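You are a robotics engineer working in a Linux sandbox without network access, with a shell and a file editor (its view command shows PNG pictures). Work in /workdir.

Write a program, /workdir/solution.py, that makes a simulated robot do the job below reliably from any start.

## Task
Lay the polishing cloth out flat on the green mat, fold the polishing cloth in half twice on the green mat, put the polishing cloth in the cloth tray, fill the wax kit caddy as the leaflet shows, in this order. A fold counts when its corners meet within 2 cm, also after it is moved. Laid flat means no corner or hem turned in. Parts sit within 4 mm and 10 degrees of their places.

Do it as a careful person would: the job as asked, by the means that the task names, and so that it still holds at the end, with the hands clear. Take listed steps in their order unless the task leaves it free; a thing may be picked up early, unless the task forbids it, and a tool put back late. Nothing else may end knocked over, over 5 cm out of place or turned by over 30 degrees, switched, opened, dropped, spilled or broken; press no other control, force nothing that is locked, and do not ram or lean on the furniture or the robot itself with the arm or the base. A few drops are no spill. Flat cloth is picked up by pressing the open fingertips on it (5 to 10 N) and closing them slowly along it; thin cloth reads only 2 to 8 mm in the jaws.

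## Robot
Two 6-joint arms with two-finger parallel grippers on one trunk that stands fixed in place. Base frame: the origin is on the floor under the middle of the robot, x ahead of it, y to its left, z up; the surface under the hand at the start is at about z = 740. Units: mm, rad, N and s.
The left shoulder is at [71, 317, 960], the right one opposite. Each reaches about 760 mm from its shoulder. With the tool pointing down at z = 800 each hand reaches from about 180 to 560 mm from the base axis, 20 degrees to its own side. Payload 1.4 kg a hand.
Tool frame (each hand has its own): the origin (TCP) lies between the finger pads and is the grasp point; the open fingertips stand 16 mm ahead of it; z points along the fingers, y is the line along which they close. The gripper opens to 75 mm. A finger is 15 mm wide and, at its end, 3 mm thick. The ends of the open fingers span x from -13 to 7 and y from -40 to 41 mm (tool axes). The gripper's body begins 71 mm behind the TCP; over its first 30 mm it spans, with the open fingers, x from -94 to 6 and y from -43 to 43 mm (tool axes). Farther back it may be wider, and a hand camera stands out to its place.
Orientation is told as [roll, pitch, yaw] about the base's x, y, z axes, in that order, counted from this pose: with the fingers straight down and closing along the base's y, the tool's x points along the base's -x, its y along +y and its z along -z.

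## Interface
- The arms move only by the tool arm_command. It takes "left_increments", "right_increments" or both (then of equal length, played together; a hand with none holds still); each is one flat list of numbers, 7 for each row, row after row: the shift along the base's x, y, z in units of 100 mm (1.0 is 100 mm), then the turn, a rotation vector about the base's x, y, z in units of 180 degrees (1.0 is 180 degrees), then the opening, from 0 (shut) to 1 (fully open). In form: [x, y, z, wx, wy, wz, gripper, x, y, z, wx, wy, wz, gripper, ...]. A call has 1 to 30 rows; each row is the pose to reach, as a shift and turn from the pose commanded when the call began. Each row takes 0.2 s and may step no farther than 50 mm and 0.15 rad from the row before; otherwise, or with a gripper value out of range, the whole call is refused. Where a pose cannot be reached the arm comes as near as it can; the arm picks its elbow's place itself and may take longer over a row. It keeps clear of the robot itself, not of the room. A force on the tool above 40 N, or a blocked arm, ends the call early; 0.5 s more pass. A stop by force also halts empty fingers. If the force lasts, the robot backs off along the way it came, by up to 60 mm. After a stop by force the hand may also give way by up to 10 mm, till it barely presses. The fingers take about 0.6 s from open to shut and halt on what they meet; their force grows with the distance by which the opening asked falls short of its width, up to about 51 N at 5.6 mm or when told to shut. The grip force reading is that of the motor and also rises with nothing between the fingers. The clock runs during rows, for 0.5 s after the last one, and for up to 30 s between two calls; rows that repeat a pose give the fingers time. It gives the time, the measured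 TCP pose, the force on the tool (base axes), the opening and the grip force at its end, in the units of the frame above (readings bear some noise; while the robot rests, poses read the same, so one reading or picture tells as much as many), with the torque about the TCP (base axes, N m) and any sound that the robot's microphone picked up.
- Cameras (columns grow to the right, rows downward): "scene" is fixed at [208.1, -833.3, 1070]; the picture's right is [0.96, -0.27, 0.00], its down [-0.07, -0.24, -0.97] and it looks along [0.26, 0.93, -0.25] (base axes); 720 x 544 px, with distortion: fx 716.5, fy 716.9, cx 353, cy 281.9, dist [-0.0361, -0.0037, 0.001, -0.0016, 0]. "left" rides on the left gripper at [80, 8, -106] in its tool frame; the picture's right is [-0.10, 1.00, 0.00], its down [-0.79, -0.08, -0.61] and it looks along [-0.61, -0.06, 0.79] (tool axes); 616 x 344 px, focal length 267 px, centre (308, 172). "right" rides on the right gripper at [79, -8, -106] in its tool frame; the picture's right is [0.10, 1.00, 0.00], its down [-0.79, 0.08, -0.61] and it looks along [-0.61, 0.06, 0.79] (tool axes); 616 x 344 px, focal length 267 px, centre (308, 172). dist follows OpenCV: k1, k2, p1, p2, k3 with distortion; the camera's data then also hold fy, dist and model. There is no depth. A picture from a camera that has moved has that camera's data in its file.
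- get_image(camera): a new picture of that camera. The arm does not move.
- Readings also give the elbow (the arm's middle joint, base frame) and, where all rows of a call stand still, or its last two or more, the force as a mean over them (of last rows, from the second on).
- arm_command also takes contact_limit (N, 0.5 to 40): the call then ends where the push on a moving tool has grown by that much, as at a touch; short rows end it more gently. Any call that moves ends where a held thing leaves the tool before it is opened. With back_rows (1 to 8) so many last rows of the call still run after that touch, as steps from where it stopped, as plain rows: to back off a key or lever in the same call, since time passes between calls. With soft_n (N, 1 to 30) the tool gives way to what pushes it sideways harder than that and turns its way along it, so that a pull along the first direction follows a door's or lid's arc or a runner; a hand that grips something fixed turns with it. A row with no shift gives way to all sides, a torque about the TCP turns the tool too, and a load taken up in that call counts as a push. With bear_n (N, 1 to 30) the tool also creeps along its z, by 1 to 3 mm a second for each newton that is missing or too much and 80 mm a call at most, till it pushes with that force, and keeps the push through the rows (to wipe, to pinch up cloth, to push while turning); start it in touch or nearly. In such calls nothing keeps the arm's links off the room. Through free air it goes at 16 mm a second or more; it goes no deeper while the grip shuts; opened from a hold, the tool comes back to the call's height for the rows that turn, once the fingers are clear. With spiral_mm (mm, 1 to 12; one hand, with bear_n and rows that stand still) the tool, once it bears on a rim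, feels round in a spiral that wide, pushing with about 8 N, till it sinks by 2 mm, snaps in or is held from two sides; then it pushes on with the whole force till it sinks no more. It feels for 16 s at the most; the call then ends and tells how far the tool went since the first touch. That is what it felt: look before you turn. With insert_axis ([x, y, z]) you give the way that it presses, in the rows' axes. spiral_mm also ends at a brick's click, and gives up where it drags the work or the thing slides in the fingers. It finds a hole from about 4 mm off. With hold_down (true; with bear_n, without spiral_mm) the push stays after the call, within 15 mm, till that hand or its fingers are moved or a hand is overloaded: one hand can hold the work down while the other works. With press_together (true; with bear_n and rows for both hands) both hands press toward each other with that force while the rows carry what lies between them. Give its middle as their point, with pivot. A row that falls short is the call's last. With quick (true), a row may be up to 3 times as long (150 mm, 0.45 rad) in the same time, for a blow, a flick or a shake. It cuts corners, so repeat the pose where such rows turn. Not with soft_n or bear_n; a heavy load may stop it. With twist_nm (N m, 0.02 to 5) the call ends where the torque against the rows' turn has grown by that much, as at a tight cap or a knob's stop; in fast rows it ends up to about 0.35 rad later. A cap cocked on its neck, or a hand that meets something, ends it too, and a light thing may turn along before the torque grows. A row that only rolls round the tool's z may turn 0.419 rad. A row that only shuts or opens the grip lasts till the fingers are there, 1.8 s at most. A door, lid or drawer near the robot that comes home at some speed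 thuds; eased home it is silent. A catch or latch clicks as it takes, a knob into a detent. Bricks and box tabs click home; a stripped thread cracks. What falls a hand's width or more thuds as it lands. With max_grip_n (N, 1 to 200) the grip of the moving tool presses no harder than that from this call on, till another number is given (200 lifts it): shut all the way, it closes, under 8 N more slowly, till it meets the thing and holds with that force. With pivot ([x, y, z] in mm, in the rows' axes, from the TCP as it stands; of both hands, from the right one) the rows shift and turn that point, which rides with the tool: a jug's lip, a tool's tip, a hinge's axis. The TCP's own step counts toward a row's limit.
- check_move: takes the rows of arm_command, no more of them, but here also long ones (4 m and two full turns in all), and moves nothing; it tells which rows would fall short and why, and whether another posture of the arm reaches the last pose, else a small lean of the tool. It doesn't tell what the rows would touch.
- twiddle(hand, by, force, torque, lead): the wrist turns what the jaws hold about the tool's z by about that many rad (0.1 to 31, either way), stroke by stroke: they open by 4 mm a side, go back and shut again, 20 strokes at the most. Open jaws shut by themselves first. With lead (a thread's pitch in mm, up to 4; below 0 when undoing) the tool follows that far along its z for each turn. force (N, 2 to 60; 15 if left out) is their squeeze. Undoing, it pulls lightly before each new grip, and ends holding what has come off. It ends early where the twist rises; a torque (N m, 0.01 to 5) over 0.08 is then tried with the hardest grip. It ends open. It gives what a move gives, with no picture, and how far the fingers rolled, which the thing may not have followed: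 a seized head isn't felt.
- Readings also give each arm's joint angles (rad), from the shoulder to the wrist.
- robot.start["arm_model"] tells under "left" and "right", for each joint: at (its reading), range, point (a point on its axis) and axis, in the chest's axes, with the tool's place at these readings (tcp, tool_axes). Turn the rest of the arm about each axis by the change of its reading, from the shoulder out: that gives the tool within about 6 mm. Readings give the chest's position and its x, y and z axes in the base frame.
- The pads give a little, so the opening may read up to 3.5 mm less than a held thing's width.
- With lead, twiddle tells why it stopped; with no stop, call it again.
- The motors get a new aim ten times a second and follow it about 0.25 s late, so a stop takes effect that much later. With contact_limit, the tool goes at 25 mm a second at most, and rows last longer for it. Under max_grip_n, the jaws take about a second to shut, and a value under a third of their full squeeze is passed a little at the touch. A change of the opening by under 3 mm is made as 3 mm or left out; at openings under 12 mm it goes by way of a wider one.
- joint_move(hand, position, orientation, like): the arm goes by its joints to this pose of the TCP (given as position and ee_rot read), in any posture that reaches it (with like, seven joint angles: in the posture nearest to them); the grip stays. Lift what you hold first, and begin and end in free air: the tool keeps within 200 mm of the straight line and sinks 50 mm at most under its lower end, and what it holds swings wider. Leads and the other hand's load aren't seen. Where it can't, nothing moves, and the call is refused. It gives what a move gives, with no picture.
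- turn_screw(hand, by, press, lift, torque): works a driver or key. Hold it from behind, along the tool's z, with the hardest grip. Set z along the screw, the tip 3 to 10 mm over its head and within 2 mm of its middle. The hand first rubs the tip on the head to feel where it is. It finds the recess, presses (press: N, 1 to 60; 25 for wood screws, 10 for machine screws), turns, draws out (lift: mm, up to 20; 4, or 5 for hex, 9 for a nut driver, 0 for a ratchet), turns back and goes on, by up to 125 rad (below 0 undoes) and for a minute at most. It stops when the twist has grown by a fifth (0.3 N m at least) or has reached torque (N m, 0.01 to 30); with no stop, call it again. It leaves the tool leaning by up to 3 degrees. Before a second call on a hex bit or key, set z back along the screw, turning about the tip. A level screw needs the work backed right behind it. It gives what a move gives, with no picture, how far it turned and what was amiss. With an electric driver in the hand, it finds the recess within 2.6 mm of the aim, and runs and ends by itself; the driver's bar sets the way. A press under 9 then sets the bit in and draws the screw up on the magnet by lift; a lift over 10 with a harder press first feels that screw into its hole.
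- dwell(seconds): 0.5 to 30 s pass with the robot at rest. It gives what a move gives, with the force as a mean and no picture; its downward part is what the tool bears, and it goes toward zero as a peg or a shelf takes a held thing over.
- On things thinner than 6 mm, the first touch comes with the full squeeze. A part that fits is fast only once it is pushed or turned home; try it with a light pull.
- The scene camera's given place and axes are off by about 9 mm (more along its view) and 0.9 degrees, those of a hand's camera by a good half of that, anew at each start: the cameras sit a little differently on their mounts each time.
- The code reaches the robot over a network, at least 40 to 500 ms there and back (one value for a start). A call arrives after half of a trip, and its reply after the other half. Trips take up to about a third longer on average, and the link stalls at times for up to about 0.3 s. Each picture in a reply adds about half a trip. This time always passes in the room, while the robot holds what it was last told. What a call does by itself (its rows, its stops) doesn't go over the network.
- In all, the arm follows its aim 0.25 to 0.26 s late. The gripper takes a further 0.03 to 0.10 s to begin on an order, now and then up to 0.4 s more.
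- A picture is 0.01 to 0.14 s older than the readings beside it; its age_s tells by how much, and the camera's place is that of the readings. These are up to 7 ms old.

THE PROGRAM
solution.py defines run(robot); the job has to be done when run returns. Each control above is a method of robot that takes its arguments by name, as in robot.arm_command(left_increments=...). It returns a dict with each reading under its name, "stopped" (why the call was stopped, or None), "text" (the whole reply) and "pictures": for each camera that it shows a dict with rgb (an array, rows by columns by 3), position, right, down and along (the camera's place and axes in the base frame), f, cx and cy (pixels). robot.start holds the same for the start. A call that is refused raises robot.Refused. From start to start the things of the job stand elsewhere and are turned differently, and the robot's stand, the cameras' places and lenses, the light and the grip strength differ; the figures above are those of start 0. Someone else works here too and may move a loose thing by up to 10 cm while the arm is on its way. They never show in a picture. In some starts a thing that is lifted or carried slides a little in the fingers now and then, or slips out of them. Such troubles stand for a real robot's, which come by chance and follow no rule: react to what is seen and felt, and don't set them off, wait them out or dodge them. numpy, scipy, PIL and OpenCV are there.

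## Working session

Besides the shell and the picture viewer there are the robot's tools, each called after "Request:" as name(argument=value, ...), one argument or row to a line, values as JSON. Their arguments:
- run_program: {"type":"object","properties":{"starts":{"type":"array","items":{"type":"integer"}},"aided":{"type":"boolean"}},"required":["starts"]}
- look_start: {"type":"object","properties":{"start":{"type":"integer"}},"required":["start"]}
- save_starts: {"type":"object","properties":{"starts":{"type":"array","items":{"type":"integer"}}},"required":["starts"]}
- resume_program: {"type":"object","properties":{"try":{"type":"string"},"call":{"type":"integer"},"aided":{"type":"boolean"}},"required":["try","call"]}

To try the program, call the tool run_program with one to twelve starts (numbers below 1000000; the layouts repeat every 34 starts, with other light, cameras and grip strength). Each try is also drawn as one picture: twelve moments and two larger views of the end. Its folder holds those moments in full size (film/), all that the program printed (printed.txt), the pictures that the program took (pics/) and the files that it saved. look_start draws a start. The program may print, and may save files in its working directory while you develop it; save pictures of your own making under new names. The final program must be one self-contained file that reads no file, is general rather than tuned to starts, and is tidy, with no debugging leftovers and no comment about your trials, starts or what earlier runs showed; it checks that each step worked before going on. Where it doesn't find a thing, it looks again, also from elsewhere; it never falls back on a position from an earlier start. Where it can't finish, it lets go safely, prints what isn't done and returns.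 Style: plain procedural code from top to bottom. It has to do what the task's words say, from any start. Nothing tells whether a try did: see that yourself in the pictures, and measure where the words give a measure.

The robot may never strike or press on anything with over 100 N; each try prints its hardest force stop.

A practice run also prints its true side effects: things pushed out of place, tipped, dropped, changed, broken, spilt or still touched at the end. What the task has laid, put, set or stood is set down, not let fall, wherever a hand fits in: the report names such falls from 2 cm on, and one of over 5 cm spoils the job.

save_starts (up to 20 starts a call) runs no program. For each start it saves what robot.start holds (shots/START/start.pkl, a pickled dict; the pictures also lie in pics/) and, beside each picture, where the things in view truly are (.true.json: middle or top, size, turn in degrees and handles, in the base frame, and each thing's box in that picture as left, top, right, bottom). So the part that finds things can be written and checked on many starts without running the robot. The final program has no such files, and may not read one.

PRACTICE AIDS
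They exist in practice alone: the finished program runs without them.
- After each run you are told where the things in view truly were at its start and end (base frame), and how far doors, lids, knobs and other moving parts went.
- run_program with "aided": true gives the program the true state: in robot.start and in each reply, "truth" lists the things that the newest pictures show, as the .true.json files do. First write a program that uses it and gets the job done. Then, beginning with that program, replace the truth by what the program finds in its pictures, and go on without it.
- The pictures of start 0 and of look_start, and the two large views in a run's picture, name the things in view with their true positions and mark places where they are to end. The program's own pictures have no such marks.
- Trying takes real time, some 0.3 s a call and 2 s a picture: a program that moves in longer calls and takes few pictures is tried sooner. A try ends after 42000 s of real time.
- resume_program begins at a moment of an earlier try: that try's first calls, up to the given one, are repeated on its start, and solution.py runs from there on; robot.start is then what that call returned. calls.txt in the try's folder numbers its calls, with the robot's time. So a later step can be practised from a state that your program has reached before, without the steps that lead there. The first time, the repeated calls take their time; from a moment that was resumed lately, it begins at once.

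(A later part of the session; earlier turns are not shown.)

```bash
cd /workdir
for s in 6 15 18 11 28 26 22 1; do echo "== $s"; grep -A40 " CRASH" runs/037_start$s/log.txt | grep -E "^  File|Error|GiveUp" | tail -3 | sed 's/File "[^"]*", //' | tr '\n' ' ' | cut -c1-260; echo; done; for s in 15 2 32 11 28 26 19 22 20; do echo "== $s"; awk '/ FLAT/{f=1} f' runs/037_start$s/log.txt | grep -E "TRUTH|BITE|PINCHED|ACT (arch|span|even|stow)" | sed -E 's/^ *[0-9.]+ +[0-9]+ //; s/\[\[.*\]\] open [0-9.]+ //; s/diag \[[^]]*\] //; s/ +/ /g; s/([0-9]\.[0-9])[0-9]+/\1/g; s/\. / /g; s/\.\]/]/g; s/TRUTH //; s/aside //; s/spread /S/; s/sides //; s/top /t/; s/PINCHED /P/; s/\x27//g; s/left/l/g; s/right/r/g' | tr '\n' ';' | cut -c1-1150; echo; done
```

```text
== 6
  line 2806, in put_in     raise GiveUp("the %s is not in the caddy" % name) <run_path>.GiveUp: the waxing pad is not in the caddy 

== 15
  line 2806, in put_in     raise GiveUp("the %s is not in the caddy" % name) <run_path>.GiveUp: the detailing brush is not in the caddy 

== 18
  line 2806, in put_in     raise GiveUp("the %s is not in the caddy" % name) <run_path>.GiveUp: the detailing brush is not in the caddy 

== 11
  line 2806, in put_in     raise GiveUp("the %s is not in the caddy" % name) <run_path>.GiveUp: the glass rinse bottle is not in the caddy 

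== 28
  line 2806, in put_in     raise GiveUp("the %s is not in the caddy" % name) <run_path>.GiveUp: the detailing brush is not in the caddy 

== 26
  line 2806, in put_in     raise GiveUp("the %s is not in the caddy" % name) <run_path>.GiveUp: the detailing brush is not in the caddy 

== 22
  line 2806, in put_in     raise GiveUp("the %s is not in the caddy" % name) <run_path>.GiveUp: the detailing brush is not in the caddy 

== 1
  line 2806, in put_in     raise GiveUp("the %s is not in the caddy" % name) <run_path>.GiveUp: the detailing brush is not in the caddy 

== 15
P[(l, 2.9, 0, -91, 0), (r, 2.9, 0, 88, 0)];hanging t179.0 [358 9 345 36] S362.1;held t26.0 [356 10 348 33] S366.7;survey t26.0 [356 9 346 33] S365.4;BITE l 15.0 -0.1;BITE l 24.1 -0.3;BITE l 36.7 -0.6;BITE l -0.5 -1.0;BITE l 3.8 -0.5;P[(l, 2.2, 0, 25, 4)];hem t29.0 [320 10 319 32] S330.5;P[(l, 4.8, 0, 25, -20)];again t29.0 [315 2 301 35] S314.9;dragged t43.0 [317 3 302 35] S317.1;ACT arch 1.2 28.5;P[(r, 3.5, 0, 25, 40)];rim t43.0 [316 2 300 35] S316.3;ACT span 116.9;hanging t209.0 [36 4 67 38] S68.0;held t35.0 [10 8 35 35] S35.5;survey t33.0 [ 9 8 36 35] S36.2;ACT even 20.0 50.0 0.3 -70.0;P[(r, 3.5, 0, 44, 20)];taken t33.0 [ 8 8 37 35] S36.7;drawn t32.0 [ 5 7 39 36] S38.9;clear t32.0 [ 7 7 38 35] S37.8;P[(r, 2.6, 0, 44, 20)];taken t32.0 [ 5 7 38 36] S38.3;ACT stow 28 -115.0;lifted t84.0 [ 6 9 38 36] S38.1;held t33.0 [ 6 7 38 36] S37.8;tray t33.0 [ 6 7 38 36] S37.8;

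== 2
P[(l, 2.6, 0, -90, -16), (r, 2.6, 0, 89, 0)];hanging t182.0 [348 29 343 3] S348.3;held t25.0 [354 8 356 7] S359.2;survey t14.0 [353 8 356 8] S359.2;BITE l 14.6 1.2;BITE l 26.5 -0.8;BITE l 0.8 -0.9;BITE l 3.8 0.7;P[(l, 2.3, 0, 25, 4)];hem t21.0 [309 26 354 30] S354.2;P[(l, 2.6, 0, 25, -28)];again t22.0 [302 31 354 32] S354.2;dragged t42.0 [300 29 354 45] S354.3;ACT arch 0.0 3.0;P[(r, 2.0, 7, 32, 40)];rim t42.0 [301 30 354 49] S353.9;ACT span 107.2;hanging t206.0 [ 37 157 57 133] S179.9;held t53.0 [ 21 133 21 155] S154.5;survey t52.0 [ 21 134 21 155] S154.5;survey t52.0 [ 21 134 21 155] S154.5;

== 32
P[(l, 2.7, 0, -89, 0), (r, 2.6, 0, 90, 0)];hanging t176.0 [358 21 350 17] S357.9;held t25.0 [357 4 354 11] S359.8;survey t14.0 [357 4 354 10] S359.8;BITE r 15.2 0.8;BITE r 21.9 0.2;BITE r 33.8 0.4;BITE r -0.2 2.8;BITE r 2.9 -0.7;BITE r 6.0 0.0;P[(r, 1.9, 0, 319, 4)];hem t28.0 [318 4 315 13] S320.4;P[(r, 6.1, 0, 319, -32)];again t27.0 [316 4 312 14] S318.8;dragged t44.0 [319 4 314 13] S321.0;ACT arch -2.2 25.0;P[(l, 2.9, 0, 319, 32)];rim t44.0 [319 5 313 13] S320.4;ACT span 118.2;hanging t213.0 [12 14 51 41] S50.7;held t36.0 [28 10 28 26] S31.7;survey t32.0 [28 9 29 24] S31.0;ACT even 40.0 45.0 0.5 -80.4;P[(r, 3.4, 0, 59, 40)];taken t29.0 [28 9 24 21] S28.3;drawn t22.0 [17 8 19 19] S21.6;clear t22.0 [16 8 19 19] S21.6;P[(r, 3.2, 0, 59, 40)];taken t22.0 [16 8 18 20] S21.6;ACT stow 25 -109.7;lifted t88.0 [11 8 15 18] S18.5;held t23.0 [10 8 14 10] S16.1;tray t21.0 [11 8 14 10] S16.1;

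== 11
P[(l, 2.3, 0, -95, 0), (r, 2.6, 0, 84, 0)];hanging t179.0 [358 14 348 13] S358.1;held t26.0 [358 2 352 8] S358.3;survey t17.0 [356 3 352 7] S357.7;BITE l 14.3 1.2;BITE l 23.5 1.3;BITE l 37.3 0.4;BITE l 0.4 -0.3;BITE l 5.6 0.8;P[(l, 2.3, 0, 40, 4)];hem t29.0 [320 3 319 2] S319.8;P[(l, 5.6, 0, 40, -32)];again t26.0 [316 3 311 4] S316.0;dragged t45.0 [316 2 311 5] S316.1;ACT arch -3.2 25.5;P[(r, 3.6, 0, 40, 36)];rim t45.0 [316 3 310 5] S316.1;ACT span 121.3;hanging t214.0 [19 11 17 18] S21.1;held t35.0 [10 10 12 12] S18.1;survey t21.0 [10 10 12 12] S18.1;ACT even 20.0 50.0 0.5 -56.4;P[(r, 3.0, 0, 44, 20)];taken t25.0 [ 8 9 8 12] S14.2;drawn t18.0 [ 7 5 6 13] S13.5;clear t16.0 [ 7 5 6 13] S12.5;P[(r, 4.0, 0, 44, 20)];taken t16.0 [ 8 5 6 13] S12.8;ACT stow 31 -101.7;lifted t82.0 [ 7 4 6 13] S12.9;held t22.0 [ 6 4 6 10] S10.5;tray t18.0 [ 6 4 6 10] S10.5;

== 28
P[(l, 2.5, 0, -89, -4), (r, 2.6, 0, 90, 0)];hanging t180.0 [353 39 357 2] S357.2;held t21.0 [355 4 359 4] S359.1;survey t6.0 [354 4 359 5] S359.1;BITE r 13.9 1.7;BITE r 25.1 0.6;BITE r 39.4 -0.5;BITE r 3.1 0.4;P[(r, 2.2, 0, 320, 4)];hem t31.0 [316 5 317 2] S317.2;P[(r, 4.5, 0, 320, -24)];again t28.0 [305 10 315 2] S315.1;dragged t50.0 [304 10 315 2] S315.4;ACT arch 1.5 28.0;P[(l, 3.2, 0, 320, 40)];rim t49.0 [303 10 315 3] S314.6;ACT span 120.8;hanging t216.0 [45 38 16 14] S47.6;held t41.0 [30 29 6 6] S30.0;survey t29.0 [19 27 7 4] S27.3;ACT even -20.0 40.0 -0.0 55.8;P[(r, 3.0, 0, -225, -20)];taken t28.0 [19 25 5 5] S25.5;drawn t31.0 [20 26 4 6] S26.1;clear t27.0 [20 25 4 5] S25.2;P[(r, 2.9, 0, -225, -20)];taken t28.0 [19 25 4 6] S25.3;ACT stow 31 -78.5;lifted t140.0 [19 24 3 5] S24.0;held t48.0 [13 18 7 5] S18.5;tray t39.0 [12 17 11 5] S16.6;survey t39.0 [12 17 11 5] S16.6;

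== 26
P[(l, 2.7, 14, -73, -8), (r, 2.2, 0, 91, 0)];hanging t186.0 [351 37 352 32] S356.9;held t29.0 [354 9 360 6] S360.4;survey t19.0 [354 9 360 6] S361.0;BITE r 13.4 1.3;BITE r 15.8 -0.5;BITE r 27.3 -0.0;BITE r -5.5 2.9;BITE r 3.3 1.6;P[(r, 2.4, 0, 305, 4)];hem t28.0 [320 4 319 3] S321.7;P[(r, 4.8, 0, 305, -32)];again t22.0 [314 4 317 2] S317.3;dragged t45.0 [314 4 317 2] S317.3;ACT arch -0.5 34.5;P[(l, 2.9, 0, 305, 36)];rim t44.0 [313 4 316 2] S315.9;ACT span 119.0;hanging t242.0 [144 23 158 42] S158.0;held t43.0 [159 29 97 44] S159.2;survey t49.0 [158 28 97 43] S158.4;ACT even 28.0 50.0 0.5 -56.4;P[(r, 4.1, 0, 45, 28)];taken t55.0 [150 29 91 43] S150.2;drawn t41.0 [138 32 75 45] S137.9;clear t42.0 [139 32 75 45] S139.1;P[(r, 3.6, 0, 45, 28)];taken t41.0 [139 32 75 45] S139.4;ACT stow 34 -100.4;lifted t106.0 [128 33 86 42] S128.1;held t52.0 [127 37 62 46] S126.7;tray t49.0 [129 36 63 45] S128.8;survey t49.0 [129 36 63 45] S128.8;

== 19
P[(l, 2.6, 0, -90, 0), (r, 2.6, 0, -90, 0)];hanging t182.0 [357 26 344 25] S359.1;held t27.0 [359 8 344 18] S359.3;survey t16.0 [359 7 343 19] S359.3;BITE l 13.9 0.1;BITE l 27.9 0.0;BITE l 4.2 -2.7;P[(l, 2.4, 0, 64, 4)];hem t22.0 [317 8 308 19] S318.5;P[(l, 11.7, 0, 64, -32)];again t34.0 [316 9 284 32] S315.8;dragged t43.0 [317 10 277 37] S317.1;ACT arch 1.2 34.0;P[(r, 5.1, 0, 64, 36)];rim t44.0 [316 9 277 35] S316.2;ACT span 117.3;hanging t214.0 [ 6 27 62 46] S62.1;held t39.0 [ 5 20 19 34] S34.4;survey t30.0 [ 4 19 20 35] S35.3;ACT even 28.0 50.0 0.6 -56.4;P[(r, 0.0, 0, 44, 28)];survey t29.0 [ 5 19 20 35] S35.3;

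== 22
P[(l, 2.5, 0, -88, 0), (r, 2.5, 0, 91, 28)];hanging t180.0 [350 30 355 10] S359.1;held t29.0 [352 9 358 6] S357.8;survey t17.0 [352 9 358 6] S357.8;BITE l 15.0 -1.0;BITE l 26.0 0.4;BITE l 35.3 0.7;BITE l 0.7 -1.3;BITE l 5.3 -0.5;P[(l, 2.6, 0, 26, 4)];hem t29.0 [316 8 317 2] S316.6;P[(l, 4.0, 0, 26, -20)];again t26.0 [306 10 312 4] S311.7;dragged t46.0 [310 8 315 4] S315.3;ACT arch -2.0 28.5;P[(r, 4.9, 0, 26, 40)];rim t45.0 [305 9 314 5] S313.5;ACT span 120.8;hanging t218.0 [28 20 23 15] S35.7;held t38.0 [14 14 16 12] S21.1;survey t18.0 [11 13 14 6] S16.4;ACT even 40.0 50.0 0.4 -56.4;P[(r, 0.0, 0, 44, 40)];survey t20.0 [ 8 13 15 16] S16.1;

== 20
P[(l, 2.5, -7, 81, 16), (r, 2.5, 0, 89, 0)];hanging t181.0 [349 23 357 11] S357.3;held t27.0 [347 6 356 9] S355.8;survey t15.0 [346 6 356 9] S355.8;BITE r 12.7 0.5;BITE r 27.7 -0.0;BITE r 1.7 2.3;BITE r 4.6 0.0;P[(r, 2.3, 0, 294, 4)];hem t31.0 [313 7 316 3] S316.0;P[(r, 4.6, 0, 294, -32)];again t21.0 [305 8 314 4] S313.7;dragged t42.0 [307 8 316 4] S316.0;ACT arch -0.2 28.0;P[(l, 5.5, 0, 294, 32)];rim t42.0 [306 8 314 4] S313.7;ACT span 119.2;hanging t227.0 [147 42 168 28] S169.2;held t42.0 [139 130 61 2] S138.9;survey t50.0 [136 128 62 2] S136.2;ACT even 28.0 50.0 0.1 -36.7;P[(r, 4.4, 0, 30, 28)];taken t56.0 [144 133 60 2] S144.3;drawn t39.0 [130 132 45 2] S132.0;clear t33.0 [131 132 47 2] S131.7;P[(r, 4.6, 0, 30, 28)];taken t38.0 [131 132 49 4] S131.7;ACT stow 34 -95.2;lifted t99.0 [136 147 32 22] S147.3;held t49.0 [134 143 29 27] S142.9;tray t49.0 [135 144 29 27] S144.0;survey t49.0 [135 144 29 27] S144.0;
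```

```bash
cd /workdir && for s in 26 20 11; do echo "== $s"; awk '/ACT span/{f=1} /DONE fold_cross/{f=0} f' runs/037_start$s/log.txt | grep -v picture | cut -c1-210 | head -14; done
```

```text
== 26
 495.7  3261 ACT span 119.05112361335163
 495.7  3273 ACT lay2 1.3666492345569545 [ 25.1 -60.1] -44.93476186734099
 495.7  3274 shifts [0.0, 0.0, 0.0, 0.0, 0.0, 0.0, 0.0]
 495.7  3280 GAP 16
 521.9  3629   left 30 rows to [330.6 107.7 952. ] off [ -0.6 -29.2 -24.2] F [4.3, -3.0, 0.1] w 2.9  
 521.9  3629   right 30 rows to [246.6  23.4 952. ] off [ 61.8 -18.1  -3.5] F [4.5, 5.8, 1.8] w 3.6  
 523.8  3652   left 6 rows to [330.6 107.7 952. ] off [-20.7  -5.7   1.4] F [-12.7, 0.7, -4.4] w 2.9  
 523.8  3652   right 6 rows to [246.6  23.4 952. ] off [23.3 19.8 27.9] F [4.4, -2.1, -1.2] w 3.9  
 523.8  3657 TRUTH hanging [[-219, 86, 166], [-87, 143, 158], [-80, 148, 179], [-201, 48, 161]] open 0.11 top 242.0 sides [144.  23. 158.  42.] diag [153. 148.] spread 158.0
 523.8  3666 GAP 19
 540.2  3845   left 30 rows to [506.2 -67.4 768. ] off [-53.5  41.   14.8] F [3.3, -2.9, 2.1] w 2.9  
 540.2  3845   right 30 rows to [ 422.  -151.8  767.9] off [-39.3  52.   21.4] F [-0.3, -0.9, 4.3] w 3.2  
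 542.3  3879   left 6 rows to [506.2 -67.4 768. ] off [-5.8 -6.4  8.5] F [-0.7, 1.0, 1.0] w 2.9  
 542.3  3879   right 6 rows to [ 422.  -151.8  767.9] off [ 4.7 14.6 13.9] F [-2.2, 1.9, 2.3] w 3.1  
== 20
 933.3  5869 ACT span 119.24617274847955
 933.3  5884 ACT lay2 1.5683706646669933 [  7.5 -38.6] -59.80394175456729
 933.3  5885 shifts [0.0, 0.0, 0.0, 0.0, 0.0, 0.0, 0.0]
 933.3  5891 GAP 16
 962.8  6322   left 30 rows to [421.6 108.4 952. ] off [  3.  -32.1 -32.8] F [3.6, -2.8, 1.0] w 5.3  
 962.8  6322   right 30 rows to [318.5  48.4 952. ] off [ 66.8 -45.  -24.1] F [3.3, 1.5, 0.8] w 3.9  
 964.9  6353   left 7 rows to [421.6 108.4 952. ] off [-27.2  -4.1  -8.1] F [-0.2, -1.8, 0.4] w 5.5  
 964.9  6353   right 7 rows to [318.5  48.4 952. ] off [13.8  1.6 10.9] F [3.3, -5.6, -1.6] w 3.7  
 964.9  6357 TRUTH hanging [[-187, 150, 140], [-41, 159, 156], [-28, 179, 190], [-176, 125, 133]] open 0.13 top 227.0 sides [147.  42. 168.  28.] diag [169. 141.] spread 169.2
 964.9  6367 GAP 17
 981.1  6590   left 30 rows to [ 546.3 -105.9  767.9] off [-38.2  50.9  18.2] F [-0.7, 0.0, 2.0] w 5.3  
 981.1  6590   right 30 rows to [ 443.2 -165.9  767.9] off [-19.5  56.4  22.5] F [-6.0, 0.3, 2.6] w 3.5  
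 983.0  6617   left 6 rows to [ 546.3 -105.9  767.9] off [-8.7 -3.3  5. ] F [-13.5, 7.8, 2.3] w 5.3  
 983.0  6617   right 6 rows to [ 443.2 -165.9  767.9] off [ 7.6 11.8 12.3] F [0.1, 2.8, 3.8] w 3.5  
== 11
 658.9  4016 ACT span 121.3074873156586
 658.9  4019 ACT lay2 0.7040641044625418 [ 25.1 -60.1] -45.91141709282866
 658.9  4020 shifts [0.0, 0.0, 0.0, 0.0, 0.0, 0.0, 0.0]
 658.9  4020 GAP 23
 666.1  4074   left 10 rows to [292.6 250.5 952. ] off [-0.7 -1.9 -2.5] F [5.3, -1.3, 0.1] w 5.6  
 666.1  4074   right 10 rows to [205.5 166.1 952. ] off [ 1.4 -1.1  0.7] F [-2.0, -9.0, -2.7] w 3.3  
 666.1  4077 TRUTH hanging [[-106, 171, 24], [-100, 153, 24], [-104, 153, 34], [-119, 160, 30]] open 0.09 top 214.0 sides [19. 11. 17. 18.] diag [21. 21.] spread 21.1
 666.1  4086 GAP 18
 679.1  4211   left 15 rows to [465.1  72.3 768. ] off [-3.2  3.   8.5] F [7.0, -0.3, 0.6] w 5.9  
 679.1  4211   right 15 rows to [378.  -12.1 768. ] off [-2.8  6.7  4.3] F [-3.3, 0.0, 2.5] w 3.3  
 679.1  4216 TRUTH held [[-27, 117, 2], [-32, 108, 2], [-28, 99, 1], [-35, 108, 5]] open 0.25 top 35.0 sides [10. 10. 12. 12.] diag [18.  4.] spread 18.1
 681.5  4247   left 3 rows to [465.1  72.3 768. ] off [1.3 1.  4.3] F [-6.1, 2.3, 1.6] w 19.8  
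 681.5  4247   right 3 rows to [378.  -12.1 768. ] off [0.2 1.5 2.9] F [-2.7, -2.1, 1.7] w 20.5  
 681.5  4254 GAP 23
```

```bash
cd /workdir && for s in 15 18 26 22 1 32 28; do echo "== $s"; grep -B1 -E "SEATED detailing" runs/037_start$s/log.txt | grep SEATED | sed -E 's/.*match //; s/ +/ /g; s/off //' | tr '\n' ';' | cut -c1-400; echo; grep -E "picture.*BRUSH" runs/037_start$s/log.txt | sed -E 's/.*BRUSH., //; s/, .tilt., / t/; s/\)//' | awk '!s[$0]++' | tail -12 | tr '\n' ';' | cut -c1-500; echo; done; cat dev/brsum.py | head -30
```

```text
== 15
0.87 [-3.1 0.6 2.5];

[1.6, 1.9], [801.0, 927.0] t1;[11.9, -36.3], [955.0, 1065.0] t48;[1.6, 0.9], [801.0, 927.0] t1;[3.7, 0.1], [748.0, 873.0] t1;[-2.4, 1.6], [748.0, 874.0] t2;[-3.3, 0.5], [748.0, 873.0] t0;

== 18
0.85 [-3. -0. 1.2];

[-4.9, -4.1], [750.0, 876.0] t1;[-2.4, -2.2], [800.0, 925.0] t0;[-9.0, -1.2], [793.0, 918.0] t0;[-5.6, -2.2], [806.0, 931.0] t1;[-3.7, -4.7], [748.0, 873.0] t0;[-4.3, -2.8], [748.0, 873.0] t1;[-3.4, -2.5], [748.0, 873.0] t0;[-2.4, -2.2], [796.0, 921.0] t0;[-3.3, 0.7], [800.0, 925.0] t0;[-2.4, 1.0], [803.0, 928.0] t0;[-1.1, -2.8], [748.0, 873.0] t0;[-3.4, -2.5], [749.0, 874.0] t0;

== 26
0.79 [-1.6 -0.1 -0.7];

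[3.2, 1.7], [801.0, 926.0] t1;[2.0, 2.5], [748.0, 873.0] t1;[2.3, 0.5], [748.0, 873.0] t1;[1.4, 0.4], [748.0, 873.0] t0;[2.7, -0.1], [748.0, 873.0] t0;

== 22
0.82 [-2. -0.6 4. ];

[3.5, -7.0], [794.0, 920.0] t1;[4.4, -8.1], [795.0, 921.0] t1;[0.4, -7.6], [808.0, 934.0] t1;[1.4, -7.7], [805.0, 930.0] t0;[0.9, -3.6], [748.0, 873.0] t1;[1.7, -4.7], [750.0, 875.0] t1;[2.4, -7.8], [790.0, 916.0] t2;[4.1, -10.1], [796.0, 922.0] t1;[1.4, -7.7], [809.0, 934.0] t0;[2.4, -7.8], [806.0, 931.0] t0;[2.9, -3.9], [749.0, 874.0] t1;[3.1, -1.9], [748.0, 873.0] t0;

== 1
0.88 [-2. 2. 2.7];

[-0.0, 3.4], [748.0, 873.0] t1;[-0.0, 3.4], [748.0, 873.0] t0;[1.6, 7.6], [812.0, 938.0] t2;[-2.2, -4.9], [799.0, 924.0] t1;[-2.3, -3.9], [807.0, 932.0] t1;[-2.4, -2.9], [748.0, 874.0] t2;[-2.3, -3.9], [749.0, 875.0] t1;[-3.4, -3.0], [748.0, 873.0] t0;[-1.9, 2.2], [812.0, 938.0] t1;[-4.7, -9.2], [794.0, 920.0] t1;[-2.3, -3.9], [809.0, 934.0] t1;[-3.3, -4.0], [751.0, 877.0] t0;

== 32
0.86 [-3.5 0.1 3.2];0.88 [ 0.1 -2.3 2.6];0.89 [ 3.1 -2.6 1. ];0.89 [-0.1 -1.7 1.7];

[-1.0, -0.5], [748.0, 873.0] t0;[2.0, -1.1], [790.0, 916.0] t2;[-1.4, -2.4], [799.0, 924.0] t1;[2.0, -1.1], [748.0, 873.0] t0;[-2.5, 1.9], [748.0, 874.0] t2;[-3.3, 3.1], [748.0, 873.0] t0;[-4.2, 3.3], [748.0, 873.0] t0;[-6.0, 4.7], [802.0, 928.0] t1;[-0.9, 4.6], [797.0, 923.0] t1;[2.2, -0.1], [748.0, 873.0] t1;[-1.5, 1.7], [748.0, 873.0] t0;[-1.3, 2.7], [748.0, 873.0] t0;

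== 28
0.78 [-0.8 -1.4 3.4];

[-0.5, 3.0], [811.0, 937.0] t1;[-5.1, -5.7], [796.0, 921.0] t1;[-4.2, -7.8], [804.0, 929.0] t1;[-5.0, -3.7], [810.0, 935.0] t1;[-2.7, -14.9], [793.0, 922.0] t8;[-3.5, -11.8], [808.0, 937.0] t7;[-4.6, -12.8], [815.0, 944.0] t9;[-5.9, -16.7], [798.0, 928.0] t12;[-7.7, -13.6], [810.0, 939.0] t10;[-4.1, -19.8], [813.0, 943.0] t14;[-8.4, -9.5], [767.0, 896.0] t18;[-3.7, -14.8], [772.0, 902.0] t18;

import sys,re
for s in sys.argv[2:]:
    print('==',s); out=''; started=False; wait=False
    for l in open(f'/workdir/runs/{sys.argv[1]}_start{s}/log.txt'):
        l=re.sub(r'\s+',' ',l.strip())
        if 'GRIP detail' in l: started=True; m=re.search(r"'tilt', (-?\d+), 'clear', (-?\d+)",l); g=f't{m[1]}c{m[2]}' if m else 'NONE'; out+=g+' '
        if not started: continue
        if 'AGAIN' in l: out+='AGAIN '
        if 'SEEN' in l: out+='S'+re.search(r'match (\S+)',l)[1]+' '
        if 'GRIPPED' in l: out+='w'+re.search(r'width (\S+)',l)[1]+' '
        if 'SINK' in l: out+='.'
        if 'BALANCE' in l: out+=' B'+re.search(r'\[.*?\]',l)[0]; wait='then' in l; 
        if 'picture' in l and wait:
            out+=' '+(re.sub(r"[',]",'',l.split('BRUSH')[1]) if 'BRUSH' in l else '?'); wait=False
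        if 'picture' in l and 'BRUSH' in l: last=re.sub(r"[',]",'',l.split('BRUSH')[1])
        if 'FAILED' in l: out+='FAILED '
        if 'leaning' in l: out+='L'+re.search(r'match (\S+)',l)[1]+' '
        if 'SEATED detail' in l and float(re.search(r'match (\S+)',l)[1])>.45 or 'FAILED' in l or 'leaning' in l and float(re.search(r'match (\S+)',l)[1])>.45:
            print('  ',l.split()[0],out,'=>',last if 'last' in dir() else ''); out=''
    print('  ',out)
```

```bash
cd /workdir; wc -l src/*.py; ls runs | tail -14
```

```text
   254 src/p1_model.py
   414 src/p2_motion.py
   358 src/p3_sight.py
   159 src/p4_cloth_sight.py
   509 src/p5_cloth.py
   365 src/p6_fold.py
   415 src/p7_kit_sight.py
   344 src/p8_kit.py
    82 src/p9_job.py
    57 src/x_dev.py
     3 src/x_layouts.py
    12 src/x_resume.py
  2972 total
036_start96
036_start97
037_start1
037_start11
037_start15
037_start18
037_start19
037_start2
037_start20
037_start22
037_start26
037_start28
037_start32
037_start6
```

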